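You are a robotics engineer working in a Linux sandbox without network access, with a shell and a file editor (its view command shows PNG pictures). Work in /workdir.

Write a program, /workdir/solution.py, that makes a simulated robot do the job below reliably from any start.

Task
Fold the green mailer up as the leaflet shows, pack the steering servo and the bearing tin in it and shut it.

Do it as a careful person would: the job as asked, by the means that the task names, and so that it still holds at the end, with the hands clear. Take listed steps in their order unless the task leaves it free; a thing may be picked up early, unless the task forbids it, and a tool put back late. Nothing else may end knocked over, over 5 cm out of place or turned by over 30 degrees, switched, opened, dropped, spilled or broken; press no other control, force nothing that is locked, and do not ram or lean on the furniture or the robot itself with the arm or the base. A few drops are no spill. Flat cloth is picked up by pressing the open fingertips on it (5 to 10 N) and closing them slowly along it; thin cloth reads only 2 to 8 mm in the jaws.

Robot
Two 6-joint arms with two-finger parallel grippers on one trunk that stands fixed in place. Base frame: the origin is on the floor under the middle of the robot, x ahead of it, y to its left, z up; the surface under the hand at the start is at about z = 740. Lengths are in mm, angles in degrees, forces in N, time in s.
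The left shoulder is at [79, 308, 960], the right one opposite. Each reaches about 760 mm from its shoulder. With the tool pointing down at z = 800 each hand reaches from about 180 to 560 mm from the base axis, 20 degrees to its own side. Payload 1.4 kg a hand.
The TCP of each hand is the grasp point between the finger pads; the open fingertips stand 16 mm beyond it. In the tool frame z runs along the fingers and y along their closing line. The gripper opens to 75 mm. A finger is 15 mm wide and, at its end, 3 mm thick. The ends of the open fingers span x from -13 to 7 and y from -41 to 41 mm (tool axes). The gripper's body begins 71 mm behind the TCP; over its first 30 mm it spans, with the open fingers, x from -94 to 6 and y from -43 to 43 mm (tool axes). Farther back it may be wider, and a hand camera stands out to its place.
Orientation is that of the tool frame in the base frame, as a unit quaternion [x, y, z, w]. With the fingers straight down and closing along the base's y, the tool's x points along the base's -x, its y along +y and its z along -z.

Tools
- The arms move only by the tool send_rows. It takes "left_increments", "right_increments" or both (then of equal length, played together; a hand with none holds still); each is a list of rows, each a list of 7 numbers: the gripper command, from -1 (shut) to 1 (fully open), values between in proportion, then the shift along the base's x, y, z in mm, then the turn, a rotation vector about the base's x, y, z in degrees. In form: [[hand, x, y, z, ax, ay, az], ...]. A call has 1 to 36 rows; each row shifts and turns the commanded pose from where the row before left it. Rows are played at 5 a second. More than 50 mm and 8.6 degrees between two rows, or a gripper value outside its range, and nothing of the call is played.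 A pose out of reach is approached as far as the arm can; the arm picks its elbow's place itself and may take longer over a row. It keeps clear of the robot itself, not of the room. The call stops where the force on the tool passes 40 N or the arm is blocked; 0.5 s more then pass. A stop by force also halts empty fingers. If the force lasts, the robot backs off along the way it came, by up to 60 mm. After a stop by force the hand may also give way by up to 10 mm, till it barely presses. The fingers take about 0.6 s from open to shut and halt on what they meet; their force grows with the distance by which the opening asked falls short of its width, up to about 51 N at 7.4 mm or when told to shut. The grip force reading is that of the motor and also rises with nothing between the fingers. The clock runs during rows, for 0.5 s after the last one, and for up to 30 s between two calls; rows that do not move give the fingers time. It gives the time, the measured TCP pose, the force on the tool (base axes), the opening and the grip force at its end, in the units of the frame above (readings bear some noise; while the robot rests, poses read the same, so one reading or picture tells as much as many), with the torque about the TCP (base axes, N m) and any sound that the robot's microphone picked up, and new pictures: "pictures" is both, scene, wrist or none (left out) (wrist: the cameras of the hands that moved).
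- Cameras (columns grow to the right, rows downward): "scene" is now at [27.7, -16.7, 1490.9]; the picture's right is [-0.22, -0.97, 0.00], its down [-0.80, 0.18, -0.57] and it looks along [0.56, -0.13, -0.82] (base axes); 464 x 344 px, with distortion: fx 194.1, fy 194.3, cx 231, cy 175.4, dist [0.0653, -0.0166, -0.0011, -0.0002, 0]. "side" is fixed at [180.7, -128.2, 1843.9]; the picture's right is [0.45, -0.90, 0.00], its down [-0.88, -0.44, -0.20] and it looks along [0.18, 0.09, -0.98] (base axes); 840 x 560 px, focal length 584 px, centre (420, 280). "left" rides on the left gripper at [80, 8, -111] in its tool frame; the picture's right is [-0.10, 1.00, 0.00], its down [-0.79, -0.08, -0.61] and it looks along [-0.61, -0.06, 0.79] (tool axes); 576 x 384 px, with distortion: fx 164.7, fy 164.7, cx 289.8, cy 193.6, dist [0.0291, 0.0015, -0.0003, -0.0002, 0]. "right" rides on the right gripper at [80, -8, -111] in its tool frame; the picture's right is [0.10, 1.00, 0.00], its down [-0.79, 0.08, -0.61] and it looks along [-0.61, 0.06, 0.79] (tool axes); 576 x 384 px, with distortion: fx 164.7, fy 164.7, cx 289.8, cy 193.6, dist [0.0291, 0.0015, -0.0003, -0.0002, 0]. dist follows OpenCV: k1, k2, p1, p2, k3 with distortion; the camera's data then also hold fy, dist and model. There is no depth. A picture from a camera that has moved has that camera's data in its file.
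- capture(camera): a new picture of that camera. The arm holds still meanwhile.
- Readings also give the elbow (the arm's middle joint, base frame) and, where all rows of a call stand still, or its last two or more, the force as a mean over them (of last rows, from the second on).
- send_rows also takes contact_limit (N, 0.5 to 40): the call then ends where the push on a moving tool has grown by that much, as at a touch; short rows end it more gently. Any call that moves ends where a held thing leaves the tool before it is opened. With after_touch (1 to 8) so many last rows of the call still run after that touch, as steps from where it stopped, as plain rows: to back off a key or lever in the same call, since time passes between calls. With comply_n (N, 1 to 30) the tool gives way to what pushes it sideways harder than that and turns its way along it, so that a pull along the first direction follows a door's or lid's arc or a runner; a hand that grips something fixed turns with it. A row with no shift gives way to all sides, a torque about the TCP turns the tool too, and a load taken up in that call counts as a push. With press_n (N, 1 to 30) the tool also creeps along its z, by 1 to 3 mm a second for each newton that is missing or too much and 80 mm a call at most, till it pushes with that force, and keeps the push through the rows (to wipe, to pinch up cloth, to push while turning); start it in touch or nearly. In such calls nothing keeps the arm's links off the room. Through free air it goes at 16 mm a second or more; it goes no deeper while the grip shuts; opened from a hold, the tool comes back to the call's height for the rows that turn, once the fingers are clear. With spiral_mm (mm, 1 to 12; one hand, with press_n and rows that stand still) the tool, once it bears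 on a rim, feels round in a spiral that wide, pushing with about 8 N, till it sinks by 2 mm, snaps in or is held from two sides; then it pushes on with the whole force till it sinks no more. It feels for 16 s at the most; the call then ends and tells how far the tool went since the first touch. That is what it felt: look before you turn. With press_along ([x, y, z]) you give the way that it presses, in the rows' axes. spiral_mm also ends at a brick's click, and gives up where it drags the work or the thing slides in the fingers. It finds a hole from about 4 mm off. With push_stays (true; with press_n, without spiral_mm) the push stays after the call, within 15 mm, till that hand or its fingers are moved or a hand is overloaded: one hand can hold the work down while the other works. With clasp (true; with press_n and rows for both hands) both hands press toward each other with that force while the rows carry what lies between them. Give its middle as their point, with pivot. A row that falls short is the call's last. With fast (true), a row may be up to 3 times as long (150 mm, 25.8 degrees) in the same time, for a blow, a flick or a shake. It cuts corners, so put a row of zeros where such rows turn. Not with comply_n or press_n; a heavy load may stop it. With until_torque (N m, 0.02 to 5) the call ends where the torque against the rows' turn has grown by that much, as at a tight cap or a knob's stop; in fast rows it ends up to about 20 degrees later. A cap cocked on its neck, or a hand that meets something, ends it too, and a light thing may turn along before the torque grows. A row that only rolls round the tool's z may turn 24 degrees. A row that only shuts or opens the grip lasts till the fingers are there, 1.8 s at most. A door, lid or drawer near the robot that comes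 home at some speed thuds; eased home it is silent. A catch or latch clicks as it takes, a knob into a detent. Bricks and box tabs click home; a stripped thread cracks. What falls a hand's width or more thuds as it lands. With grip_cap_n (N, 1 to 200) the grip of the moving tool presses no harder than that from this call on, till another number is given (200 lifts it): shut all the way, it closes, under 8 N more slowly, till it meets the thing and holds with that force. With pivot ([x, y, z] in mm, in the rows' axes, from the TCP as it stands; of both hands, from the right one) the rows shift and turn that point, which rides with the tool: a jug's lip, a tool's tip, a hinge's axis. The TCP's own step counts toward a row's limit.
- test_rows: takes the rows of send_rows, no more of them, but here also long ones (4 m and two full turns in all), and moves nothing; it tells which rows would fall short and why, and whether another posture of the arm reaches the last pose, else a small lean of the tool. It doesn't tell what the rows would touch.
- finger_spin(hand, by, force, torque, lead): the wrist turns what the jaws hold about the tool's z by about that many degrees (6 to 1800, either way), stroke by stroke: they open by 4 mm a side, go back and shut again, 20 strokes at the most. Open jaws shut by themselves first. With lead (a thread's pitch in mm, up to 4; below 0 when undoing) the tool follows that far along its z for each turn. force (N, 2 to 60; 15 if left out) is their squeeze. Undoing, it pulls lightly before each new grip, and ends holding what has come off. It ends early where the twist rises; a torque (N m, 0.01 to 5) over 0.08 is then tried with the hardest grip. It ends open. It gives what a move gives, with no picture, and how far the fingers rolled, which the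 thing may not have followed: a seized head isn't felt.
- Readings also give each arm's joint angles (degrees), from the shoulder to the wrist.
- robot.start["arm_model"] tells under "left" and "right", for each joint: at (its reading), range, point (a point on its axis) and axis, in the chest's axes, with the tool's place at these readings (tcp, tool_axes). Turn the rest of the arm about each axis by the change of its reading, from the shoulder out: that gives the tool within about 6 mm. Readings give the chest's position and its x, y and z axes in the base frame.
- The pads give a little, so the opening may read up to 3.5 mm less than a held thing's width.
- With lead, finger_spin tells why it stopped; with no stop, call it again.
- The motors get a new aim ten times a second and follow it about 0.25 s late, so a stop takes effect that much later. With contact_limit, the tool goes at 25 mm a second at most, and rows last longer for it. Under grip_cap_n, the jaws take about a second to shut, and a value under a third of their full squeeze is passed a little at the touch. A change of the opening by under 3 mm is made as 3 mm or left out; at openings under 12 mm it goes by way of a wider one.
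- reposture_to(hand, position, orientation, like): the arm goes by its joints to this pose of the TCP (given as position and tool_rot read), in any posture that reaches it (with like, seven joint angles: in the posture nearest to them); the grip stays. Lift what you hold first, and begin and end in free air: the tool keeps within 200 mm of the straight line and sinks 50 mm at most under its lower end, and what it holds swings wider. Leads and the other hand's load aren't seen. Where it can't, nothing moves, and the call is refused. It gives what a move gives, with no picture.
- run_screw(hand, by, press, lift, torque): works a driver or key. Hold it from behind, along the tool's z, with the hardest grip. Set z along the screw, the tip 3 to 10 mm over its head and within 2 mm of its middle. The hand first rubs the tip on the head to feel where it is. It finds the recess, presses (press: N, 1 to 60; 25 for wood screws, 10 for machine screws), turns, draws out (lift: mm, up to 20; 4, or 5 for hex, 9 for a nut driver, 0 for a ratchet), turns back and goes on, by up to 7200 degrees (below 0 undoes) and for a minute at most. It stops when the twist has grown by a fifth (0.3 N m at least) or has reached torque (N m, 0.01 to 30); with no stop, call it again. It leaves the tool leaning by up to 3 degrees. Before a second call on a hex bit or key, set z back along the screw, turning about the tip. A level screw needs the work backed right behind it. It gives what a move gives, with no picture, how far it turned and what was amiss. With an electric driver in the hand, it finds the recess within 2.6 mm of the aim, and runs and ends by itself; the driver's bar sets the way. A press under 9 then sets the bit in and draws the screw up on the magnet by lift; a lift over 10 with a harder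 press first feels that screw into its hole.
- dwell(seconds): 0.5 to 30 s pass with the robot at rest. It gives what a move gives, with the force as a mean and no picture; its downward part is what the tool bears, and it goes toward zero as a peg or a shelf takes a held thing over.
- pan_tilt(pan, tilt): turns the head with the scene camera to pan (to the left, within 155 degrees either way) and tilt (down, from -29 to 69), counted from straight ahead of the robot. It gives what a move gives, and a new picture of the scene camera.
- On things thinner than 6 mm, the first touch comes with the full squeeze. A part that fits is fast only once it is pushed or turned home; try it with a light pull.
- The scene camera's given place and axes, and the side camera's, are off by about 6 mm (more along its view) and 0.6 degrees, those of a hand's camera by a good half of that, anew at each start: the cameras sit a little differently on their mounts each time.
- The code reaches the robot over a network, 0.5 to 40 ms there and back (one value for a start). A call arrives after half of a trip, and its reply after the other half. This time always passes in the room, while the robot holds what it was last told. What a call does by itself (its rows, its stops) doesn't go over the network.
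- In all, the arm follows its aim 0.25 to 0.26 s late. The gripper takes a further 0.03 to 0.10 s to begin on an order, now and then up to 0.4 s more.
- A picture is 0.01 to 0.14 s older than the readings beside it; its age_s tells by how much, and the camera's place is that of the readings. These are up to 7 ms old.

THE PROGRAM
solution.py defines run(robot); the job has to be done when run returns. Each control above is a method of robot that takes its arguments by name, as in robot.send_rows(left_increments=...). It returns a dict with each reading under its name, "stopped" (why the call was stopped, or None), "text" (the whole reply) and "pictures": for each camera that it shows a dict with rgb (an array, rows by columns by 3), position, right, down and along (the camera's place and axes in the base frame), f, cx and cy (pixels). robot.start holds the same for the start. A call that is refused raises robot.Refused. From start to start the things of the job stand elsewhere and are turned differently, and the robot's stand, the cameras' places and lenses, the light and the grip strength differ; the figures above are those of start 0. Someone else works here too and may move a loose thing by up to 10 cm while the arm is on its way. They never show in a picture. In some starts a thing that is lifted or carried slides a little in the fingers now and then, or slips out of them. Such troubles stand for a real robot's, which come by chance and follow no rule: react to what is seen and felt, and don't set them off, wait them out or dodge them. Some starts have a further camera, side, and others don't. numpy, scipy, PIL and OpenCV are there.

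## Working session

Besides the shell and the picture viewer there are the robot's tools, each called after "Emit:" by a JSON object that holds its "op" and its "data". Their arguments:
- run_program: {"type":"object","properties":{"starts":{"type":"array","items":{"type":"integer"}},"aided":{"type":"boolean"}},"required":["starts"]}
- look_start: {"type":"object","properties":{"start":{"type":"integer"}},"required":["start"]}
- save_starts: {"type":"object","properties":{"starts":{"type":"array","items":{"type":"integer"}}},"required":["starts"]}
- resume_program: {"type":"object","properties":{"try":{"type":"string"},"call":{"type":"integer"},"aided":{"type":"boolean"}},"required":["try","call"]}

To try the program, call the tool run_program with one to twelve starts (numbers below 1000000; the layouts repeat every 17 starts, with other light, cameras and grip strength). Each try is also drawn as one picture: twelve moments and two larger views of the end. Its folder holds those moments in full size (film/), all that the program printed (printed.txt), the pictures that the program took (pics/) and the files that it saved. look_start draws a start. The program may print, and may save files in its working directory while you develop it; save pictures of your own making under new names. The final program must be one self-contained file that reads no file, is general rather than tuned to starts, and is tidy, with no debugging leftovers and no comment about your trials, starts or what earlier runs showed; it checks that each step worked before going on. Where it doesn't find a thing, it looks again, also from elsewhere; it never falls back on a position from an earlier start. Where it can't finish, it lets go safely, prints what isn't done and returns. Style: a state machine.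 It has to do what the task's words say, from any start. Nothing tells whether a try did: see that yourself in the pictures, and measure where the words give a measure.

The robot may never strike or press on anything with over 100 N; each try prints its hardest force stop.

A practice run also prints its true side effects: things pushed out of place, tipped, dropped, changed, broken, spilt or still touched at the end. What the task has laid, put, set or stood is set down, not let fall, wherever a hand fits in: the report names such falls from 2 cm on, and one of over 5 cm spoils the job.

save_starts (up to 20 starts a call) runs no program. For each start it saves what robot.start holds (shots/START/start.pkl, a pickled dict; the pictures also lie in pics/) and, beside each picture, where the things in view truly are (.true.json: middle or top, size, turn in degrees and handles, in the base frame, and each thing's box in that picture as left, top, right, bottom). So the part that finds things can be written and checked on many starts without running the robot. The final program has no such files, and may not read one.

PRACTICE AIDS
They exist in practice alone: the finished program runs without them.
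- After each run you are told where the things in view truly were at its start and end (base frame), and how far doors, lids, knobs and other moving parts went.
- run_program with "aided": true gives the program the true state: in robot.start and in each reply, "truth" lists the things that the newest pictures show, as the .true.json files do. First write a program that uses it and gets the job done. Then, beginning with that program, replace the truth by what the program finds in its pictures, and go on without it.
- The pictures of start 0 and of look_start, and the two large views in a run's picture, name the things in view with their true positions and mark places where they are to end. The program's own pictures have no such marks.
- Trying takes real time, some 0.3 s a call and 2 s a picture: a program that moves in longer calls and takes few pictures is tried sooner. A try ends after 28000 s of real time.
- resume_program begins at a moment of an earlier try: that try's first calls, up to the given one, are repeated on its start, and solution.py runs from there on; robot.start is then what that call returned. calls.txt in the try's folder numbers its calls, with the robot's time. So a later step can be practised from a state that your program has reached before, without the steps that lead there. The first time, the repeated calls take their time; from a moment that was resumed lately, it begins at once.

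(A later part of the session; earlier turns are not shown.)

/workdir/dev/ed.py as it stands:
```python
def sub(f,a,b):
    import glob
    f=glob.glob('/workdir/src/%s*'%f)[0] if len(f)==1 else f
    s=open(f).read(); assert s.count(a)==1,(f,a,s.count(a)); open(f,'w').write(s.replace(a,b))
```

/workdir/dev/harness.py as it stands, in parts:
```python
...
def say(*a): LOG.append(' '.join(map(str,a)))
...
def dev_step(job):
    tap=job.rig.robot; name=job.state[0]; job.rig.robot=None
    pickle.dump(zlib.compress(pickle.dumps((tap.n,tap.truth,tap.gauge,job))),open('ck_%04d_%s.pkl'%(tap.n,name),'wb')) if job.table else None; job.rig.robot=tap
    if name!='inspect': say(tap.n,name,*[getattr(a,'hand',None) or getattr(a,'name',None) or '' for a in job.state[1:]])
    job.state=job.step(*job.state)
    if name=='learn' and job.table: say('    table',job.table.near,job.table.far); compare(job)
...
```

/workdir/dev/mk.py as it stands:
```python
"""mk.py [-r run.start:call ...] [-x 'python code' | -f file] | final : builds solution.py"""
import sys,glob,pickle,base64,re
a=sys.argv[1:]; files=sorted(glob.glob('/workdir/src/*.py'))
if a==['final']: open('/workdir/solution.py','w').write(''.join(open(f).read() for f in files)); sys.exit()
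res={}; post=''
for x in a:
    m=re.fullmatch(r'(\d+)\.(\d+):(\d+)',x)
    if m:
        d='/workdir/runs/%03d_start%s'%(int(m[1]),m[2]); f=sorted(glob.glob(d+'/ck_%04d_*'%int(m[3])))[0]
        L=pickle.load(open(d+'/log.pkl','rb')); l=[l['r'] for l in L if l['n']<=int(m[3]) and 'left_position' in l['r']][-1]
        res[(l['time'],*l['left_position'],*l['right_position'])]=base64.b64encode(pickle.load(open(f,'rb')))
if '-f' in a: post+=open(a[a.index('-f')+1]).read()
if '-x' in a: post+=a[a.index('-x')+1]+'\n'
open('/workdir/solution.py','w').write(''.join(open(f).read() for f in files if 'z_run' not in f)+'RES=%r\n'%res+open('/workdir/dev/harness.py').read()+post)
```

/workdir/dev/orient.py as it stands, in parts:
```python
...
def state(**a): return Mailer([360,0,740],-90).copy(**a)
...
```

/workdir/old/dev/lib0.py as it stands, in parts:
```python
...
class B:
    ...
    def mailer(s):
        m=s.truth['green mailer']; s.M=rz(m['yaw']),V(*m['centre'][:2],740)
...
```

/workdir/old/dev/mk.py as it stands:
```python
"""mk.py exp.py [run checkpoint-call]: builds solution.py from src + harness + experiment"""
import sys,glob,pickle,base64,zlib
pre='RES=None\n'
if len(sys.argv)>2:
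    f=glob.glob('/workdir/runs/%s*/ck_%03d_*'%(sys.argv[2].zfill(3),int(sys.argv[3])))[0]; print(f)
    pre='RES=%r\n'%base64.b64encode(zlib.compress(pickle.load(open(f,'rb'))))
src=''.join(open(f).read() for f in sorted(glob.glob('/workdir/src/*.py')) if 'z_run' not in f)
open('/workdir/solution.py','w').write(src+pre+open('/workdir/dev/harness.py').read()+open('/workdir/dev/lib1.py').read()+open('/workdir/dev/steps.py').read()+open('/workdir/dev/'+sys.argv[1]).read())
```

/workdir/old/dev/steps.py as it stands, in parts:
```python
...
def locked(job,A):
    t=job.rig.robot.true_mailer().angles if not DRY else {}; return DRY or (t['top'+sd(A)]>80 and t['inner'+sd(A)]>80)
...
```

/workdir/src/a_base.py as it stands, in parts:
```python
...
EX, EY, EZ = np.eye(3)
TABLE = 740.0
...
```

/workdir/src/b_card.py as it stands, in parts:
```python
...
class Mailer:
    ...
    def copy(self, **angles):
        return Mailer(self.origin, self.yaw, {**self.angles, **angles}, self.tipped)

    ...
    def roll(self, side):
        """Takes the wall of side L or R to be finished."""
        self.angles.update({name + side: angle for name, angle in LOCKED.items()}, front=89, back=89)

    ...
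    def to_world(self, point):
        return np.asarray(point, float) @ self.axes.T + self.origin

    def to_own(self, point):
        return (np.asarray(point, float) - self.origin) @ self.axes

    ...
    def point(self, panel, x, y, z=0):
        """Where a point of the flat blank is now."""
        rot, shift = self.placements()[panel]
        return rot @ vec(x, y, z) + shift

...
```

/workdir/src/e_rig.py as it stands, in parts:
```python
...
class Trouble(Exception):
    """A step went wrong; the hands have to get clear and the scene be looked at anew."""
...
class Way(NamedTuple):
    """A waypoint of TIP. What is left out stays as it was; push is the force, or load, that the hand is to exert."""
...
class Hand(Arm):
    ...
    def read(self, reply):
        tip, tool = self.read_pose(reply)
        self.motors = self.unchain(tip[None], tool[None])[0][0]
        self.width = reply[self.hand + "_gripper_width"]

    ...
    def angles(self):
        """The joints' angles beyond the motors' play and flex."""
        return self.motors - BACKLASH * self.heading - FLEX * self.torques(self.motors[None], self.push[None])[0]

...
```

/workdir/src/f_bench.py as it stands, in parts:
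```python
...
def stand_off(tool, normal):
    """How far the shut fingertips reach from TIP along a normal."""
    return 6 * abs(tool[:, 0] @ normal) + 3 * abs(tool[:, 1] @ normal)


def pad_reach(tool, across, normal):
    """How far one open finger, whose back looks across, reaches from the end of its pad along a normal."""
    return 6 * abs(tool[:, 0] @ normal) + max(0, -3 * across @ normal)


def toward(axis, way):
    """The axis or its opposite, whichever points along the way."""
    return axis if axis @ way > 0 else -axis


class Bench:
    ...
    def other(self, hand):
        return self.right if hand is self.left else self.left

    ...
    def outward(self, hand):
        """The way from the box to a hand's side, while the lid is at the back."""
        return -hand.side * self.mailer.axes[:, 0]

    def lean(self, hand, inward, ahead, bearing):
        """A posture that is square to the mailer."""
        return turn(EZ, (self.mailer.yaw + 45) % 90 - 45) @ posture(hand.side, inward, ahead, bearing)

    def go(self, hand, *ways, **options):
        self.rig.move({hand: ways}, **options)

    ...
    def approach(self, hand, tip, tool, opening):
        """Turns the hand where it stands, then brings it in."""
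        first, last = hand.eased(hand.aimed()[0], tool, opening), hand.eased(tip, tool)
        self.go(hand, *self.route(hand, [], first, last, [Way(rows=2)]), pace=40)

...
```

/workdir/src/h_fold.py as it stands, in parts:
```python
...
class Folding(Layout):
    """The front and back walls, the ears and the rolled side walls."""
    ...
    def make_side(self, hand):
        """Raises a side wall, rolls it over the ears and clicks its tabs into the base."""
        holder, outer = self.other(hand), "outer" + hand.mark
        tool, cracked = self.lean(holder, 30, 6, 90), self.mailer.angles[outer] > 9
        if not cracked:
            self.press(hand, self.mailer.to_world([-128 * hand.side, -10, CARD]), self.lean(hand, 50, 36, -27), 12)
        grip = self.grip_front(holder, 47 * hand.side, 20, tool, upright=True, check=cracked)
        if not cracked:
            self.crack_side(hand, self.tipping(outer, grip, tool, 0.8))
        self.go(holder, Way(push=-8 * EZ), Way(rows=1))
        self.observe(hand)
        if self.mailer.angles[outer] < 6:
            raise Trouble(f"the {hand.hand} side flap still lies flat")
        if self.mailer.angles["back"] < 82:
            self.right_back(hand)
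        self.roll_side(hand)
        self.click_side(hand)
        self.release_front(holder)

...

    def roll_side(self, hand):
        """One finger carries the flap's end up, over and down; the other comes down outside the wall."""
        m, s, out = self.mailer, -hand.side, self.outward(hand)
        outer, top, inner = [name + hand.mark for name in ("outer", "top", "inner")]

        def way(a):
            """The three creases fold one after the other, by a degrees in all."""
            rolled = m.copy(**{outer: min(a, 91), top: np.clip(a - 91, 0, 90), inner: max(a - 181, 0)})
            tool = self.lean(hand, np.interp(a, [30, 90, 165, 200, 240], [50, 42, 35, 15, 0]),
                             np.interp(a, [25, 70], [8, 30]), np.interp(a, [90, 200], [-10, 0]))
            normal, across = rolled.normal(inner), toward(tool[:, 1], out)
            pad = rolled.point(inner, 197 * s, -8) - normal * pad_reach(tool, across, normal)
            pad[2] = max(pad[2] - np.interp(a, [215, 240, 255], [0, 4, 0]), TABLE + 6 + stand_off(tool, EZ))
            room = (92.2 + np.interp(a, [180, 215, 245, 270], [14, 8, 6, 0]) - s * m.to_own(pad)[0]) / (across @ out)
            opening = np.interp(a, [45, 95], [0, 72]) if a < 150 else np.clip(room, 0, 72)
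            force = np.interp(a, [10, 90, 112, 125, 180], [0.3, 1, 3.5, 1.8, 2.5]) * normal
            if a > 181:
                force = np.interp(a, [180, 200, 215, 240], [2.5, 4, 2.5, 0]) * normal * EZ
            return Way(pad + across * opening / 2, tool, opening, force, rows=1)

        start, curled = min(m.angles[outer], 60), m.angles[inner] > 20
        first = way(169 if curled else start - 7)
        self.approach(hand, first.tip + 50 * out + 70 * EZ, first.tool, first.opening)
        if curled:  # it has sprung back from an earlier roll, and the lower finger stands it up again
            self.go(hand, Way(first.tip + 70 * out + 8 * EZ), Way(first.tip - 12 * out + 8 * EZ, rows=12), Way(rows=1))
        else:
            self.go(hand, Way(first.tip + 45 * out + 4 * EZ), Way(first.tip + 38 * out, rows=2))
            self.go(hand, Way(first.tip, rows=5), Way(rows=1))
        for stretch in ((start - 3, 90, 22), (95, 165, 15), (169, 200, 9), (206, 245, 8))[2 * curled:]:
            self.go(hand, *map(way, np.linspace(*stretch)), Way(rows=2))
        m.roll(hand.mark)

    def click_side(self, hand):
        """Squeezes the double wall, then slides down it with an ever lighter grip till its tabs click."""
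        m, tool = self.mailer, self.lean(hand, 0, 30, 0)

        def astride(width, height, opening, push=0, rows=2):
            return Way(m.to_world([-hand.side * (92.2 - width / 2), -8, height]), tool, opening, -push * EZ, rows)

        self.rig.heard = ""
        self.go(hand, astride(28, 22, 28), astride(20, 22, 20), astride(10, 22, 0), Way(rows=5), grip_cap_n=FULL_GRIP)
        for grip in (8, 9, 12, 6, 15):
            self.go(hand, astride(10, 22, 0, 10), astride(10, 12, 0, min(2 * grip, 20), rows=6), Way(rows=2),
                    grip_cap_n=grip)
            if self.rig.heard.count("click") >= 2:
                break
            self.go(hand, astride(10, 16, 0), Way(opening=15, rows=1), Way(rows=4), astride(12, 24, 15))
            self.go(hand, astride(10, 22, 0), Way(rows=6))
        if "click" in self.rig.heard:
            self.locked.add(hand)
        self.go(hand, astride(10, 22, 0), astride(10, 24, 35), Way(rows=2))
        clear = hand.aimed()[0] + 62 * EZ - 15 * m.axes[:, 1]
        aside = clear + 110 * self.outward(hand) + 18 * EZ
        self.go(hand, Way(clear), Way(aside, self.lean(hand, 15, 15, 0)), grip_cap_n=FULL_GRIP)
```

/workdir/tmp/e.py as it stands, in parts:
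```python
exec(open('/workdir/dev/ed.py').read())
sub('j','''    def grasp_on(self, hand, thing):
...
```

Emit:
{"op": "resume_program", "data": {"try": "100_start3008", "call": 387, "aided": true}}

```text
start 3008: the program ran to its end; ended at 973 s after 51 calls; force stops 0; side effects: none; picture: runs/101_start3008/film.png
truly, at the start (base frame, mm): green mailer middle [246.0, -22.0, 741.0], turned -122.0 degrees; steering servo middle [349.0, 315.0, 750.0], turned -114.0 degrees; green mailer inside top [249.0, -24.0, 743.0], turned -122.0 degrees; bearing tin middle [337.0, -327.0, 748.0], turned -58.0 degrees; green mailer left outer wall middle [310.0, 80.0, 741.0], turned to -0.0 degrees (shut 90.0, open 0.0); green mailer left wall top middle [328.0, 108.0, 741.0], turned to 0.0 degrees (shut 90.0, open 0.0); green mailer left inner wall middle [345.0, 135.0, 741.0], turned to 0.0 degrees (shut 90.0, open 0.0); green mailer left front ear middle [236.0, 116.0, 741.0], turned to -0.0 degrees (shut 90.0, open 0.0); green mailer left back ear middle [375.0, 28.0, 741.0], turned to 0.0 degrees (shut 90.0, open 0.0); green mailer front wall middle [176.0, 23.0, 741.0], turned to 0.0 degrees (shut 90.0, open 0.0); green mailer back wall middle [317.0, -66.0, 741.0], turned to -0.0 degrees (shut 90.0, open 0.0); green mailer right back ear middle [256.0, -160.0, 741.0], turned to 0.0 degrees (shut 90.0, open 0.0); green mailer right lid wing middle [332.0, -196.0, 741.0], turned to 0.0 degrees (shut 90.0, open 0.0); green mailer left lid wing middle [440.0, -25.0, 741.0], turned to 0.0 degrees (shut 90.0, open 0.0); green mailer lid middle [386.0, -110.0, 741.0], turned to -0.0 degrees (shut 90.0, open 0.0); green mailer right outer wall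 middle [182.0, -124.0, 741.0], turned to -0.0 degrees (shut 90.0, open 0.0)
truly, at the end (base frame, mm): green mailer middle [408.0, 207.0, 741.0], turned -92.0 degrees; steering servo middle [402.0, 433.0, 750.0], turned 180.0 degrees; green mailer inside top [412.0, 207.0, 743.0], turned -92.0 degrees; bearing tin middle [402.0, -431.0, 748.0], turned -104.0 degrees; green mailer left inner wall middle [414.0, 354.0, 792.0], turned to 70.1 degrees (shut 90.0, open 0.0); green mailer left lid wing middle [463.0, 306.0, 853.0], turned to 0.9 degrees (shut 90.0, open 0.0); green mailer left wall top middle [414.0, 356.0, 762.0], turned to 12.3 degrees (shut 90.0, open 0.0); green mailer left front ear middle [378.0, 304.0, 771.0], turned to 68.7 degrees (shut 90.0, open 0.0); green mailer left outer wall middle [413.0, 326.0, 751.0], turned to 18.8 degrees (shut 90.0, open 0.0); green mailer left back ear middle [443.0, 296.0, 770.0], turned to 83.0 degrees (shut 90.0, open 0.0); green mailer lid middle [460.0, 205.0, 853.0], turned to 5.6 degrees (shut 90.0, open 0.0); green mailer tuck flap middle [454.0, 205.0, 931.0], turned to 0.6 degrees (shut 90.0, open 0.0); green mailer front wall middle [352.0, 209.0, 771.0], turned to 85.9 degrees (shut 90.0, open 0.0); green mailer back wall middle [463.0, 205.0, 771.0], turned to 88.4 degrees (shut 90.0, open 0.0); green mailer right wall top middle [405.0, 119.0, 801.0], turned to 81.9 degrees (shut 90.0, open 0.0); blue phase lead middle [604.0, 417.0, 750.0]
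truly, parts that move: green mailer left outer wall turns from 90 (shut) to 0 (open) degrees: -0 at the start, -0 to 90.4 on the way, 18.8 at the end; green mailer left wall top turns from 90 (shut) to 0 (open) degrees: 0 at the start, -5.8 to 99.1 on the way, 12.3 at the end; green mailer left inner wall turns from 90 (shut) to 0 (open) degrees: 0 at the start, 0 to 121.3 on the way, 70.1 at the end; green mailer left front ear turns from 90 (shut) to 0 (open) degrees: -0 at the start, -0 to 123.5 on the way, 68.7 at the end; green mailer left back ear turns from 90 (shut) to 0 (open) degrees: 0 at the start, 0 to 90 on the way, 83 at the end; green mailer front wall turns from 90 (shut) to 0 (open) degrees: 0 at the start, 0 to 91.3 on the way, 85.9 at the end; green mailer back wall turns from 90 (shut) to 0 (open) degrees: -0 at the start, -0 to 88.4 on the way, 88.4 at the end; green mailer right back ear turns from 90 (shut) to 0 (open) degrees: 0 at the start, 0 to 89.5 on the way, 89.5 at the end
438 END shift
```

```bash
cd /workdir && python3 dev/mk.py final; cat runs/101_start3008/log.txt | cut -c1-220
```

```text
387 make_side left
     (400,1) -92 e(-2,2) 0.6 TILT2 tL=55(+26) iL=63(+25)
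      402 roll_side:24  L(-69,-7,59) e(-6,-2,-5) r(-1,1,0) F(-3,-3,2) w72 oL=75 feL=88 beL=88 (398,2) -92 t2
      404 roll_side:29  L(-76,-12,40) e(-3,-6,-4) r(-1,0,-1) F(-3,-4,4) w61 oL=69 tL=30 iL=88 feL=106 (398,2) -92 t3
      406 roll_side:29  L(-66,-7,38) e(15,1,16) r(-0,-5,-1) F(-5,-5,12) w55 front=91 oL=82 tL=-4 iL=120 feL=124 (401,-1) -94 t5
     (400,1) -92 e(-12,-176) -1.4 TILT39 front=85(+4) oL=21(+68) tL=-3(+84) iL=112(-13) feL=68(+21) beL=83(+6)
  !! 429 inspect: the mailer doesn't look as expected
429 recover
     (412,206) -93 e(-2,2) -0.3  oL=19(-8) tL=12(+72) iL=70(-68) feL=69(+21)
438 END shift
```

View /workdir/runs/101_start3008/film.png

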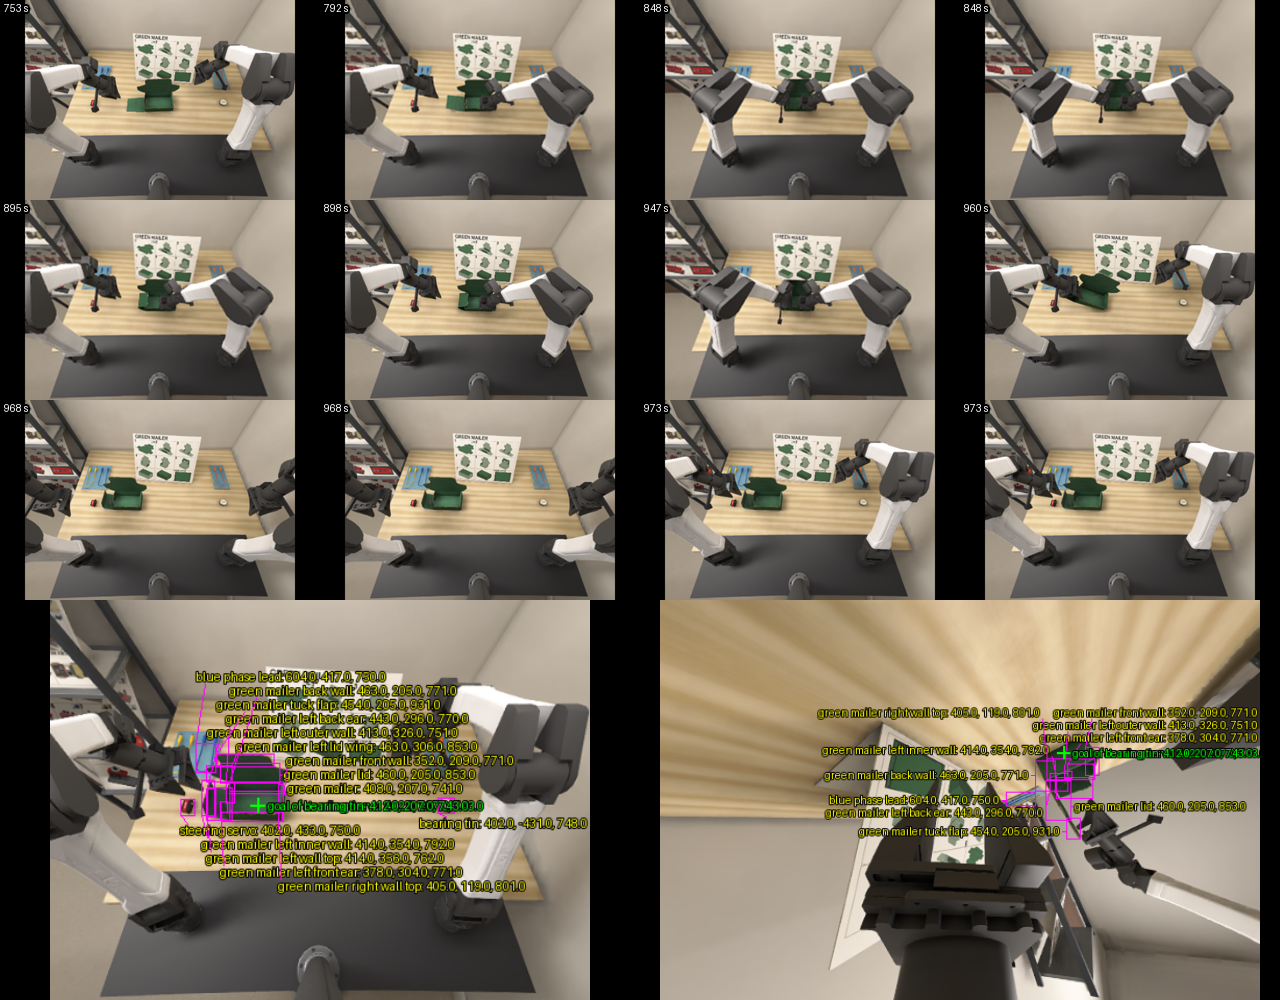

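```bash
cd /workdir && python3 - <<'E'
exec(open('/workdir/dev/ed.py').read())
sub('h','''            room = (92.2 + np.interp(a, [180, 215, 245, 270], [14, 8, 6, 0]) - s * m.to_own(pad)[0]) / (across @ out)
''','''            slack = np.interp(a, [180, 215, 245, 270], [-6, 0, 6, 0] if curled else [14, 8, 6, 0])
            room = (92.2 + slack - s * m.to_own(pad)[0]) / (across @ out)
''')
sub('h','''        start, curled = min(m.angles[outer], 60), m.angles[inner] > 20
''','')
sub('h','''        outer, top, inner = [name + hand.mark for name in ("outer", "top", "inner")]
''','''        outer, top, inner = [name + hand.mark for name in ("outer", "top", "inner")]
        start, curled = min(m.angles[outer], 60), m.angles[inner] > 20
''')
sub('h','''            self.go(hand, Way(first.tip + 70 * out + 8 * EZ), Way(first.tip - 12 * out + 8 * EZ, rows=12), Way(rows=1))
''','''            self.go(hand, Way(first.tip + 70 * out + 8 * EZ), Way(first.tip + 8 * EZ, push=-out, rows=12), Way(rows=1))
''')
E
cat > tmp/x.py <<'E'
def patch(job): job.alarm=None
TRACE=('roll_side',)
STOP=lambda job: job.state[0] in('fold_wing','shift','recover') or job.tries['make_side',job.left]>0 and job.state[0]=='make_side' and TAP.n>TAP.log[0]['n']+3
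E
python3 dev/mk.py 100.3008:387 100.3008:430 -f tmp/x.py
```

```text
(no output)
```

Emit:
{"op": "resume_program", "data": {"try": "100_start3008", "call": 387, "aided": true}}

```text
start 3008: the program ran to its end; ended at 958 s after 40 calls; force stops 0; side effects: none; picture: runs/102_start3008/film.png
truly, at the start (base frame, mm): green mailer middle [246.0, -22.0, 741.0], turned -122.0 degrees; steering servo middle [349.0, 315.0, 750.0], turned -114.0 degrees; green mailer inside top [249.0, -24.0, 743.0], turned -122.0 degrees; bearing tin middle [337.0, -327.0, 748.0], turned -58.0 degrees; green mailer left outer wall middle [310.0, 80.0, 741.0], turned to -0.0 degrees (shut 90.0, open 0.0); green mailer left wall top middle [328.0, 108.0, 741.0], turned to 0.0 degrees (shut 90.0, open 0.0); green mailer left inner wall middle [345.0, 135.0, 741.0], turned to 0.0 degrees (shut 90.0, open 0.0); green mailer left front ear middle [236.0, 116.0, 741.0], turned to -0.0 degrees (shut 90.0, open 0.0); green mailer left back ear middle [375.0, 28.0, 741.0], turned to 0.0 degrees (shut 90.0, open 0.0); green mailer front wall middle [176.0, 23.0, 741.0], turned to 0.0 degrees (shut 90.0, open 0.0); green mailer back wall middle [317.0, -66.0, 741.0], turned to -0.0 degrees (shut 90.0, open 0.0); green mailer right back ear middle [256.0, -160.0, 741.0], turned to 0.0 degrees (shut 90.0, open 0.0); green mailer right lid wing middle [332.0, -196.0, 741.0], turned to 0.0 degrees (shut 90.0, open 0.0); green mailer left lid wing middle [440.0, -25.0, 741.0], turned to 0.0 degrees (shut 90.0, open 0.0); green mailer lid middle [386.0, -110.0, 741.0], turned to -0.0 degrees (shut 90.0, open 0.0); green mailer right outer wall middle [182.0,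 -124.0, 741.0], turned to -0.0 degrees (shut 90.0, open 0.0)
truly, at the end (base frame, mm): green mailer middle [394.0, 23.0, 741.0], turned -89.0 degrees; steering servo middle [402.0, 433.0, 750.0], turned 180.0 degrees; green mailer inside top [398.0, 23.0, 743.0], turned -89.0 degrees; bearing tin middle [402.0, -431.0, 748.0], turned -104.0 degrees; green mailer left wall top middle [392.0, 150.0, 791.0], turned to 53.6 degrees (shut 90.0, open 0.0); green mailer left lid wing middle [445.0, 125.0, 853.0], turned to 0.9 degrees (shut 90.0, open 0.0); green mailer left inner wall middle [392.0, 120.0, 800.0], turned to 63.6 degrees (shut 90.0, open 0.0); green mailer left outer wall middle [392.0, 132.0, 765.0], turned to 51.2 degrees (shut 90.0, open 0.0); green mailer right lid wing middle [449.0, -77.0, 853.0], turned to 1.2 degrees (shut 90.0, open 0.0); green mailer left front ear middle [361.0, 112.0, 771.0], turned to 85.2 degrees (shut 90.0, open 0.0); green mailer left back ear middle [424.0, 113.0, 770.0], turned to 85.0 degrees (shut 90.0, open 0.0); green mailer right wall top middle [396.0, -65.0, 801.0], turned to 82.0 degrees (shut 90.0, open 0.0); green mailer right back ear middle [428.0, -64.0, 770.0], turned to 89.5 degrees (shut 90.0, open 0.0); green mailer right outer wall middle [397.0, -68.0, 771.0], turned to 89.6 degrees (shut 90.0, open 0.0); green mailer right inner wall middle [396.0, -61.0, 772.0], turned to 97.2 degrees (shut 90.0, open 0.0); green mailer lid middle [447.0, 24.0, 853.0], turned to 5.1 degrees (shut 90.0, open 0.0)
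truly, parts that move: green mailer left outer wall turns from 90 (shut) to 0 (open) degrees: -0 at the start, -0 to 90.4 on the way, 51.2 at the end; green mailer left wall top turns from 90 (shut) to 0 (open) degrees: 0 at the start, 0 to 91.2 on the way, 53.6 at the end; green mailer left inner wall turns from 90 (shut) to 0 (open) degrees: 0 at the start, 0 to 88.6 on the way, 63.6 at the end; green mailer left front ear turns from 90 (shut) to 0 (open) degrees: -0 at the start, -0 to 90.3 on the way, 85.2 at the end; green mailer left back ear turns from 90 (shut) to 0 (open) degrees: 0 at the start, 0 to 90.1 on the way, 85 at the end; green mailer front wall turns from 90 (shut) to 0 (open) degrees: 0 at the start, 0 to 87.7 on the way, 87.7 at the end; green mailer back wall turns from 90 (shut) to 0 (open) degrees: -0 at the start, -0 to 88.2 on the way, 88.2 at the end; green mailer right back ear turns from 90 (shut) to 0 (open) degrees: 0 at the start, 0 to 89.5 on the way, 89.5 at the end
427 END shift
```

```bash
cd /workdir && cat runs/102_start3008/log.txt | cut -c1-220
```

```text
387 make_side left
     (399,1) -92 e(-2,2) 0.6 TILT2 tL=55(+26) iL=63(+27)
      400 roll_side:25  L(-62,-6,77) e(3,0,8) r(0,-1,-0) F(-4,-7,7) w49 front=86 oL=90 tL=80 iL=51 feL=90 beL=90 (397,2) -92 t0
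      402 roll_side:30  L(-50,1,57) e(16,8,12) r(2,-3,-1) F(1,-3,6) w49 oL=88 tL=89 iL=63 (397,2) -92 t0
      404 roll_side:30  L(-55,3,39) e(26,11,16) r(3,-5,-2) F(1,-3,6) w34 tL=80 iL=81 (397,2) -92 t0
     (399,21) -89 e(0,1) 0.3  oL=51(+0) tL=54(+27) iL=64(+33) feL=85(+5) beL=85(+3)
427 END shift
```

```bash
cd /workdir && python3 - <<'E'
import re
s=open('/workdir/src/h_fold.py').read()
a=s.index('    def roll_side(self, hand):'); b=s.index('    def click_side(self, hand):')
s=s[:a]+'''    def rolling(self, hand, a, slack=1):
        """A waypoint for the side wall's three creases folded one after the other, by a degrees in all."""
        m, s, out = self.mailer, -hand.side, self.outward(hand)
        outer, top, inner = [name + hand.mark for name in ("outer", "top", "inner")]
        rolled = m.copy(**{outer: min(a, 91), top: np.clip(a - 91, 0, 90), inner: max(a - 181, 0)})
        tool = self.lean(hand, np.interp(a, [30, 90, 165, 200, 240], [50, 42, 35, 15, 0]),
                         np.interp(a, [25, 70], [8, 30]), np.interp(a, [90, 200], [-10, 0]))
        normal, across = rolled.normal(inner), toward(tool[:, 1], out)
        pad = rolled.point(inner, 197 * s, -8) - normal * pad_reach(tool, across, normal)
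        pad[2] = max(pad[2] - np.interp(a, [215, 240, 255], [0, 4, 0]), TABLE + 6 + stand_off(tool, EZ))
        room = 92.2 + slack * np.interp(a, [180, 215, 245, 270], [14, 8, 6, 0]) - s * m.to_own(pad)[0]
        opening = np.interp(a, [45, 95], [0, 72]) if a < 150 else np.clip(room / (across @ out), 0, 72)
        force = np.interp(a, [10, 90, 112, 125, 180], [0.3, 1, 3.5, 1.8, 2.5]) * normal
        if a > 181:
            force = np.interp(a, [180, 200, 215, 240], [2.5, 4, 2.5, 0]) * normal * EZ
        return Way(pad + across * opening / 2, tool, opening, force, rows=1)

    def roll_side(self, hand):
        """One finger carries the flap's end up, over and down; the other comes down outside the wall."""
        start, out = min(self.mailer.angles["outer" + hand.mark], 60), self.outward(hand)
        first = self.rolling(hand, start - 7)
        self.approach(hand, first.tip + 50 * out + 70 * EZ, first.tool, first.opening)
        self.go(hand, Way(first.tip + 45 * out + 4 * EZ), Way(first.tip + 38 * out, rows=2))
        self.go(hand, Way(first.tip, rows=5), Way(rows=1))
        for stretch in ((start - 3, 90, 22), (95, 165, 15), (169, 200, 9), (206, 245, 8)):
            self.go(hand, *[self.rolling(hand, a) for a in np.linspace(*stretch)], Way(rows=2))

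    def roll_again(self, hand):
        """Stands a wall that has sprung back from a roll up with one finger, and tucks its end in with the other."""
        tool, out = self.rolling(hand, 165).tool, self.outward(hand)
        tip = self.mailer.to_world([-92 * hand.side, -8, 28]) - 36 * toward(tool[:, 1], out)
        self.approach(hand, tip + 70 * out + 70 * EZ, tool, 72)
        self.go(hand, Way(tip + 70 * out), Way(tip, push=-4 * out - EZ, rows=12), Way(rows=2))
        self.go(hand, self.rolling(hand, 212, 0)._replace(push=-2 * out - EZ, rows=8), Way(rows=2))
        self.go(hand, *[self.rolling(hand, a, 0) for a in np.linspace(216, 245, 8)], Way(rows=2))

'''+s[b:]
s=s.replace('''        self.roll_side(hand)
''','''        if self.mailer.angles["inner" + hand.mark] > 20:
            self.roll_again(hand)
        else:
            self.roll_side(hand)
        self.mailer.roll(hand.mark)
''')
open('/workdir/src/h_fold.py','w').write(s)
E
sed -i "s/TRACE=.*/TRACE=('roll_again',)/" tmp/x.py; python3 dev/mk.py 100.3008:387 100.3008:430 -f tmp/x.py
```

```text
(no output)
```

Emit:
{"op": "resume_program", "data": {"try": "100_start3008", "call": 387, "aided": true}}

```text
start 3008: the program ran to its end; ended at 925 s after 27 calls; force stops 0; side effects: none; picture: runs/103_start3008/film.png
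truly, at the start (base frame, mm): green mailer middle [246.0, -22.0, 741.0], turned -122.0 degrees; steering servo middle [349.0, 315.0, 750.0], turned -114.0 degrees; green mailer inside top [249.0, -24.0, 743.0], turned -122.0 degrees; bearing tin middle [337.0, -327.0, 748.0], turned -58.0 degrees; green mailer left outer wall middle [310.0, 80.0, 741.0], turned to -0.0 degrees (shut 90.0, open 0.0); green mailer left wall top middle [328.0, 108.0, 741.0], turned to 0.0 degrees (shut 90.0, open 0.0); green mailer left inner wall middle [345.0, 135.0, 741.0], turned to 0.0 degrees (shut 90.0, open 0.0); green mailer left front ear middle [236.0, 116.0, 741.0], turned to -0.0 degrees (shut 90.0, open 0.0); green mailer left back ear middle [375.0, 28.0, 741.0], turned to 0.0 degrees (shut 90.0, open 0.0); green mailer front wall middle [176.0, 23.0, 741.0], turned to 0.0 degrees (shut 90.0, open 0.0); green mailer back wall middle [317.0, -66.0, 741.0], turned to -0.0 degrees (shut 90.0, open 0.0); green mailer right back ear middle [256.0, -160.0, 741.0], turned to 0.0 degrees (shut 90.0, open 0.0); green mailer right lid wing middle [332.0, -196.0, 741.0], turned to 0.0 degrees (shut 90.0, open 0.0); green mailer left lid wing middle [440.0, -25.0, 741.0], turned to 0.0 degrees (shut 90.0, open 0.0); green mailer lid middle [386.0, -110.0, 741.0], turned to -0.0 degrees (shut 90.0, open 0.0); green mailer right outer wall middle [182.0, -124.0, 741.0], turned to -0.0 degrees (shut 90.0, open 0.0)
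truly, at the end (base frame, mm): green mailer middle [399.0, 1.0, 741.0], turned -92.0 degrees; steering servo middle [402.0, 433.0, 750.0], turned 180.0 degrees; green mailer inside top [403.0, 1.0, 743.0], turned -92.0 degrees; bearing tin middle [402.0, -431.0, 748.0], turned -104.0 degrees; green mailer right lid wing middle [445.0, -102.0, 853.0], turned to 1.2 degrees (shut 90.0, open 0.0); green mailer left lid wing middle [453.0, 100.0, 853.0], turned to 1.0 degrees (shut 90.0, open 0.0); green mailer left wall top middle [402.0, 89.0, 801.0], turned to 82.7 degrees (shut 90.0, open 0.0); green mailer left front ear middle [372.0, 90.0, 770.0], turned to 89.5 degrees (shut 90.0, open 0.0); green mailer left outer wall middle [403.0, 92.0, 771.0], turned to 89.6 degrees (shut 90.0, open 0.0); green mailer right wall top middle [395.0, -86.0, 801.0], turned to 82.0 degrees (shut 90.0, open 0.0); green mailer left inner wall middle [402.0, 86.0, 772.0], turned to 97.6 degrees (shut 90.0, open 0.0); green mailer left back ear middle [433.0, 88.0, 770.0], turned to 89.5 degrees (shut 90.0, open 0.0); green mailer right outer wall middle [395.0, -90.0, 771.0], turned to 89.6 degrees (shut 90.0, open 0.0); green mailer right inner wall middle [395.0, -82.0, 772.0], turned to 97.2 degrees (shut 90.0, open 0.0); green mailer lid middle [449.0, -1.0, 853.0], turned to 5.5 degrees (shut 90.0, open 0.0); green mailer tuck flap middle [443.0, 0.0, 931.0], turned to 0.7 degrees (shut 90.0, open 0.0)
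truly, parts that move: green mailer left outer wall turns from 90 (shut) to 0 (open) degrees: -0 at the start, -0 to 90.4 on the way, 89.6 at the end; green mailer left wall top turns from 90 (shut) to 0 (open) degrees: 0 at the start, 0 to 82.8 on the way, 82.7 at the end; green mailer left inner wall turns from 90 (shut) to 0 (open) degrees: 0 at the start, 0 to 112 on the way, 97.6 at the end; green mailer left front ear turns from 90 (shut) to 0 (open) degrees: -0 at the start, -0 to 90 on the way, 89.5 at the end; green mailer left back ear turns from 90 (shut) to 0 (open) degrees: 0 at the start, 0 to 90 on the way, 89.5 at the end; green mailer front wall turns from 90 (shut) to 0 (open) degrees: 0 at the start, 0 to 88.9 on the way, 88.9 at the end; green mailer back wall turns from 90 (shut) to 0 (open) degrees: -0 at the start, -0 to 89.2 on the way, 89.2 at the end; green mailer right back ear turns from 90 (shut) to 0 (open) degrees: 0 at the start, 0 to 89.5 on the way, 89.5 at the end
414 END fold_wing
```

```bash
cd /workdir && cat runs/103_start3008/log.txt | cut -c1-220
```

```text
387 make_side left
     (402,-2) -92 e(-2,-1) 0.4 TILT3 tL=55(+26) iL=63(+29)
      401 roll_again:5  L(-63,-15,45) e(-1,-4,-2) r(-1,1,-0) F(-5,-4,3) w72 oL=90 feL=90 beL=90 (400,2) -92 t3
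      403 roll_again:6  L(-71,-13,35) e(-1,-6,-4) r(-1,1,-1) F(-5,-4,1) w45 oL=88 tL=62 iL=69 (400,1) -92 t4
      405 roll_again:7  L(-79,-10,24) e(-1,-2,1) r(-0,0,-0) F(-2,-2,3) w28 tL=74 iL=84 (400,1) -92 t3
    407 heard click, click
     (402,-1) -93 e(-1,1) -0.3  tL=83(-2) iL=98(+1)
414 END fold_wing
```

```bash
cd /workdir && cat > tmp/x.py <<'E'
def patch(job): job.alarm=None
def experiment(job):
    hand=job.left; rolling=job.rolling; n=[0]
    def broken(h,a,*k):
        if a>205 and not n[0]: n[0]=1; raise Trouble('test: mid-roll')
        return rolling(h,a,*k)
    click=Folding.click_side
    def deaf(j,h):
        click(j,h); say('clicked',h in j.locked); j.locked.discard(h)
    Folding.click_side=deaf
    Folding.rolling=lambda j,h,a,*k: broken(h,a,*k)
    for _ in range(12):
        dev_step(job)
        if job.state[0] in('fold_wing','give_up'): break
    say('locked',len(job.locked),job.state[0])
E
python3 dev/mk.py 98.3008:344 -f tmp/x.py
```

```text
(no output)
```

Emit:
{"op": "resume_program", "data": {"try": "098_start3008", "call": 344, "aided": true}}

```text
start 3008: the program ran to its end; ended at 1086 s after 157 calls; force stops 0; side effects: none; picture: runs/104_start3008/film.png
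truly, at the start (base frame, mm): green mailer middle [246.0, -22.0, 741.0], turned -122.0 degrees; steering servo middle [349.0, 315.0, 750.0], turned -114.0 degrees; green mailer inside top [249.0, -24.0, 743.0], turned -122.0 degrees; bearing tin middle [337.0, -327.0, 748.0], turned -58.0 degrees; green mailer left outer wall middle [310.0, 80.0, 741.0], turned to -0.0 degrees (shut 90.0, open 0.0); green mailer left wall top middle [328.0, 108.0, 741.0], turned to 0.0 degrees (shut 90.0, open 0.0); green mailer left inner wall middle [345.0, 135.0, 741.0], turned to 0.0 degrees (shut 90.0, open 0.0); green mailer left front ear middle [236.0, 116.0, 741.0], turned to -0.0 degrees (shut 90.0, open 0.0); green mailer left back ear middle [375.0, 28.0, 741.0], turned to 0.0 degrees (shut 90.0, open 0.0); green mailer front wall middle [176.0, 23.0, 741.0], turned to 0.0 degrees (shut 90.0, open 0.0); green mailer back wall middle [317.0, -66.0, 741.0], turned to -0.0 degrees (shut 90.0, open 0.0); green mailer right back ear middle [256.0, -160.0, 741.0], turned to 0.0 degrees (shut 90.0, open 0.0); green mailer right lid wing middle [332.0, -196.0, 741.0], turned to 0.0 degrees (shut 90.0, open 0.0); green mailer left lid wing middle [440.0, -25.0, 741.0], turned to 0.0 degrees (shut 90.0, open 0.0); green mailer lid middle [386.0, -110.0, 741.0], turned to -0.0 degrees (shut 90.0, open 0.0); green mailer right outer wall middle [182.0, -124.0, 741.0], turned to -0.0 degrees (shut 90.0, open 0.0)
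truly, at the end (base frame, mm): green mailer middle [397.0, 1.0, 741.0], turned -90.0 degrees; green mailer inside top [401.0, 1.0, 743.0], turned -90.0 degrees; bearing tin middle [402.0, -431.0, 748.0], turned -104.0 degrees; green mailer front wall middle [342.0, 1.0, 771.0], turned to 89.5 degrees (shut 90.0, open 0.0); green mailer right wall top middle [397.0, -86.0, 801.0], turned to 81.9 degrees (shut 90.0, open 0.0); green mailer right front ear middle [366.0, -86.0, 770.0], turned to 89.5 degrees (shut 90.0, open 0.0); green mailer lid middle [449.0, 1.0, 853.0], turned to 4.9 degrees (shut 90.0, open 0.0); green mailer right inner wall middle [397.0, -82.0, 772.0], turned to 97.4 degrees (shut 90.0, open 0.0); green mailer right outer wall middle [397.0, -90.0, 771.0], turned to 89.6 degrees (shut 90.0, open 0.0); green mailer left front ear middle [366.0, 91.0, 770.0], turned to 85.3 degrees (shut 90.0, open 0.0); green mailer back wall middle [451.0, 1.0, 771.0], turned to 88.6 degrees (shut 90.0, open 0.0); green mailer right back ear middle [428.0, -86.0, 770.0], turned to 89.5 degrees (shut 90.0, open 0.0); green mailer tuck flap middle [445.0, 1.0, 931.0], turned to -1.1 degrees (shut 90.0, open 0.0); green mailer right lid wing middle [449.0, -100.0, 853.0], turned to 1.1 degrees (shut 90.0, open 0.0); green mailer left back ear middle [428.0, 92.0, 770.0], turned to 83.4 degrees (shut 90.0, open 0.0); green mailer left lid wing middle [449.0, 103.0, 853.0], turned to 0.9 degrees (shut 90.0, open 0.0)
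truly, parts that move: green mailer left outer wall turns from 90 (shut) to 0 (open) degrees: -0 at the start, -0 to 90.4 on the way, 39.2 at the end; green mailer left wall top turns from 90 (shut) to 0 (open) degrees: 0 at the start, 0 to 98.9 on the way, 41.7 at the end; green mailer left inner wall turns from 90 (shut) to 0 (open) degrees: 0 at the start, -9.2 to 13.5 on the way, -1.3 at the end; green mailer left front ear turns from 90 (shut) to 0 (open) degrees: -0 at the start, -0 to 90 on the way, 85.3 at the end; green mailer left back ear turns from 90 (shut) to 0 (open) degrees: 0 at the start, 0 to 90 on the way, 83.4 at the end; green mailer front wall turns from 90 (shut) to 0 (open) degrees: 0 at the start, 0 to 89.5 on the way, 89.5 at the end; green mailer back wall turns from 90 (shut) to 0 (open) degrees: -0 at the start, -0 to 88.6 on the way, 88.6 at the end; green mailer right back ear turns from 90 (shut) to 0 (open) degrees: 0 at the start, 0 to 89.5 on the way, 89.5 at the end
locked 1 inspect
```

```bash
cd /workdir && cat $(ls -d runs/*_start3008 | tail -1)/log.txt | cut -c1-220
```

```text
344 make_side left
     (397,-1) -90 e(-2,2) 0.9  oL=22(-0)
  !! 372 make_side: test: mid-roll
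372 recover
     (396,-5) -89 e(0,1) 0.6  oL=47(+6) tL=51(-51) iL=0(+50) feL=85(-66)
381 fold_ears left 
     (408,-6) -97 e(-1,1) -0.1  lid=4(-2) oL=51(+5) tL=51(-51) iL=0(+53)
397 shift 
     (400,-1) -91 e(-0,2) -0.2  oL=50(+6) tL=51(-51) iL=0(+53)
410 make_side left
     (400,-3) -92 e(-1,-0) 0.2 TILT4 oL=50(+7) tL=51(-51) iL=0(+49)
    442 deaf>click_side>go_ in row 4 (left hand): the held thing left the tool; the commanded pose i
clicked False
     (401,-2) -93 e(-1,1) -0.2  oL=40(+1) tL=42(-36) iL=-1(+39)
449 make_side left
     (401,-6) -94 e(-1,-1) 0.1 TILT4 tL=42(-36) iL=-1(+40)
    481 deaf>click_side>go_ in row 4 (left hand): the held thing left the tool; the commanded pose i
clicked False
     (403,-5) -95 e(-0,1) 0.3  tL=42(-42) iL=-1(+43)
488 shift 
locked 1 inspect
```

```bash
cd /workdir && python3 - <<'E'
exec(open('/workdir/dev/ed.py').read())
sub('h','''        if self.mailer.angles["inner" + hand.mark] > 20:
''','''        if self.mailer.angles["top" + hand.mark] + self.mailer.angles["inner" + hand.mark] > 80:
''')
E
sed -i "s/^def patch.*/def patch(job): job.alarm=None\nTRACE=('roll_side',)/" tmp/x.py
python3 dev/mk.py 98.3008:344 -f tmp/x.py
```

```text
(no output)
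```

Emit:
{"op": "resume_program", "data": {"try": "098_start3008", "call": 344, "aided": true}}

```text
start 3008: the program ran to its end; ended at 986 s after 126 calls; force stops 1, the hardest at 41 N; side effects: none; picture: runs/105_start3008/film.png
truly, at the start (base frame, mm): green mailer middle [246.0, -22.0, 741.0], turned -122.0 degrees; steering servo middle [349.0, 315.0, 750.0], turned -114.0 degrees; green mailer inside top [249.0, -24.0, 743.0], turned -122.0 degrees; bearing tin middle [337.0, -327.0, 748.0], turned -58.0 degrees; green mailer left outer wall middle [310.0, 80.0, 741.0], turned to -0.0 degrees (shut 90.0, open 0.0); green mailer left wall top middle [328.0, 108.0, 741.0], turned to 0.0 degrees (shut 90.0, open 0.0); green mailer left inner wall middle [345.0, 135.0, 741.0], turned to 0.0 degrees (shut 90.0, open 0.0); green mailer left front ear middle [236.0, 116.0, 741.0], turned to -0.0 degrees (shut 90.0, open 0.0); green mailer left back ear middle [375.0, 28.0, 741.0], turned to 0.0 degrees (shut 90.0, open 0.0); green mailer front wall middle [176.0, 23.0, 741.0], turned to 0.0 degrees (shut 90.0, open 0.0); green mailer back wall middle [317.0, -66.0, 741.0], turned to -0.0 degrees (shut 90.0, open 0.0); green mailer right back ear middle [256.0, -160.0, 741.0], turned to 0.0 degrees (shut 90.0, open 0.0); green mailer right lid wing middle [332.0, -196.0, 741.0], turned to 0.0 degrees (shut 90.0, open 0.0); green mailer left lid wing middle [440.0, -25.0, 741.0], turned to 0.0 degrees (shut 90.0, open 0.0); green mailer lid middle [386.0, -110.0, 741.0], turned to -0.0 degrees (shut 90.0, open 0.0); green mailer right outer wall middle [182.0, -124.0, 741.0], turned to -0.0 degrees (shut 90.0, open 0.0)
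truly, at the end (base frame, mm): green mailer middle [394.0, 2.0, 741.0], turned -90.0 degrees; steering servo middle [402.0, 433.0, 750.0], turned 180.0 degrees; green mailer inside top [398.0, 2.0, 743.0], turned -90.0 degrees; bearing tin middle [402.0, -431.0, 748.0], turned -104.0 degrees; green mailer left inner wall middle [394.0, 120.0, 821.0], turned to 1.5 degrees (shut 90.0, open 0.0); green mailer right lid wing middle [446.0, -99.0, 853.0], turned to 1.2 degrees (shut 90.0, open 0.0); green mailer left wall top middle [394.0, 130.0, 790.0], turned to 54.8 degrees (shut 90.0, open 0.0); green mailer left lid wing middle [445.0, 103.0, 853.0], turned to 1.0 degrees (shut 90.0, open 0.0); green mailer left outer wall middle [394.0, 112.0, 764.0], turned to 50.5 degrees (shut 90.0, open 0.0); green mailer left front ear middle [363.0, 91.0, 770.0], turned to 85.9 degrees (shut 90.0, open 0.0); green mailer right wall top middle [394.0, -85.0, 801.0], turned to 82.0 degrees (shut 90.0, open 0.0); green mailer left back ear middle [425.0, 92.0, 770.0], turned to 85.1 degrees (shut 90.0, open 0.0); green mailer right back ear middle [425.0, -85.0, 770.0], turned to 89.5 degrees (shut 90.0, open 0.0); green mailer right outer wall middle [394.0, -89.0, 771.0], turned to 89.6 degrees (shut 90.0, open 0.0); green mailer right inner wall middle [394.0, -82.0, 772.0], turned to 97.3 degrees (shut 90.0, open 0.0); green mailer lid middle [446.0, 2.0, 853.0], turned to 5.8 degrees (shut 90.0, open 0.0)
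truly, parts that move: green mailer left outer wall turns from 90 (shut) to 0 (open) degrees: -0 at the start, -0 to 90.5 on the way, 50.5 at the end; green mailer left wall top turns from 90 (shut) to 0 (open) degrees: 0 at the start, 0 to 99.2 on the way, 54.8 at the end; green mailer left inner wall turns from 90 (shut) to 0 (open) degrees: 0 at the start, -2.9 to 12.6 on the way, 1.5 at the end; green mailer left front ear turns from 90 (shut) to 0 (open) degrees: -0 at the start, -0 to 111.2 on the way, 85.9 at the end; green mailer left back ear turns from 90 (shut) to 0 (open) degrees: 0 at the start, 0 to 90.2 on the way, 85.1 at the end; green mailer front wall turns from 90 (shut) to 0 (open) degrees: 0 at the start, 0 to 89.5 on the way, 89.4 at the end; green mailer back wall turns from 90 (shut) to 0 (open) degrees: -0 at the start, -0 to 88.4 on the way, 88.4 at the end; green mailer right back ear turns from 90 (shut) to 0 (open) degrees: 0 at the start, 0 to 89.5 on the way, 89.5 at the end
locked 1 make_side
```

```bash
cd /workdir && cat $(ls -d runs/*_start3008 | tail -1)/log.txt | cut -c1-220
```

```text
344 make_side left
     (398,1) -90 e(-1,1) 0.6  oL=22(+0)
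      369 roll_side:5  L(-233,-8,26) e(-1,-0,0) r(0,1,-0) F(-0,0,3) w0 (395,3) -90 t1
      371 roll_side:6  L(-195,-9,22) e(-0,-1,-3) r(-0,0,-0) F(-2,4,-3) w0 (395,3) -90 t1
      373 roll_side:8  L(-119,-10,86) e(1,-1,0) r(-0,-0,-0) F(-2,2,-2) w64 oL=86 tL=6 iL=5 feL=89 beL=89 (395,3) -90 t2
      375 roll_side:8  L(-73,-8,55) e(3,-3,-2) r(-1,-0,-1) F(-2,-1,3) w71 oL=90 tL=65 iL=12 (395,3) -90 t2
      377 roll_side:8  L(-73,-8,41) e(0,-2,-3) r(-0,-0,-1) F(-3,-3,2) w63 tL=99 (395,3) -90 t2
  !! 377 make_side: test: mid-roll
377 recover
     (397,-0) -89 e(-0,2) -0.0  oL=48(+7) tL=52(-52) iL=1(+51) feL=85(-66) beL=85(+2)
386 fold_ears left 
     (412,-1) -98 e(-1,1) 0.6  oL=51(+5) tL=52(-52) iL=1(+53)
406 shift 
     (400,-2) -91 e(-1,1) -0.2  oL=51(+7) tL=52(-52) iL=1(+54)
419 make_side left
     (400,-4) -92 e(-2,-0) 0.3 TILT4 oL=51(+8) tL=52(-52) iL=1(+48)
      435 roll_side:5  L(-205,-8,76) e(-3,-0,-2) r(-0,1,0) F(-1,1,2) w10 front=89 tuck=-1 (397,-1) -92 t4
      437 roll_side:6  L(-165,-9,77) e(-1,-1,-1) r(-0,-0,0) F(-2,4,-2) w10 (397,-1) -92 t4
      439 roll_side:8  L(-118,-11,87) e(2,-2,1) r(-0,-1,-0) F(-1,4,-2) w65 oL=60 tL=60 beL=86 (397,0) -92 t4
      441 roll_side:8  L(-56,-8,84) e(19,-3,27) r(0,-6,-3) F(-4,-9,17) w71 front=86 oL=90 tL=94 iL=-2 feL=111 beL=90 (397,-1) -92 t0
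      443 roll_side:8  L(-54,3,72) e(19,9,28) r(3,-4,-2) F(-4,-10,19) w60 (398,-1) -93 t0
      445 roll_side:8  L(-64,5,62) e(16,13,40) r(4,-2,-2) F(-2,-10,23) w34 (398,-1) -93 t0
    447 deaf>click_side>go_ in row 7 (left hand): the force on the tool passed its limit at 41 N (th
  !! 447 make_side: stopped in row 7 (left hand): the force on the tool passed its limit at 41 N (the readings are from after the stop); the commanded pose is now the measured one
447 recover
     (397,-20) -89 e(-0,1) 0.5  oL=52(+5) tL=55(-55) iL=2(+56) feL=85(-1) beL=85(+1)
456 shift 
     (398,1) -90 e(-1,1) 0.4  front=89(-0) oL=50(+6) tL=55(-55) iL=2(+56)
locked 1 make_side
```

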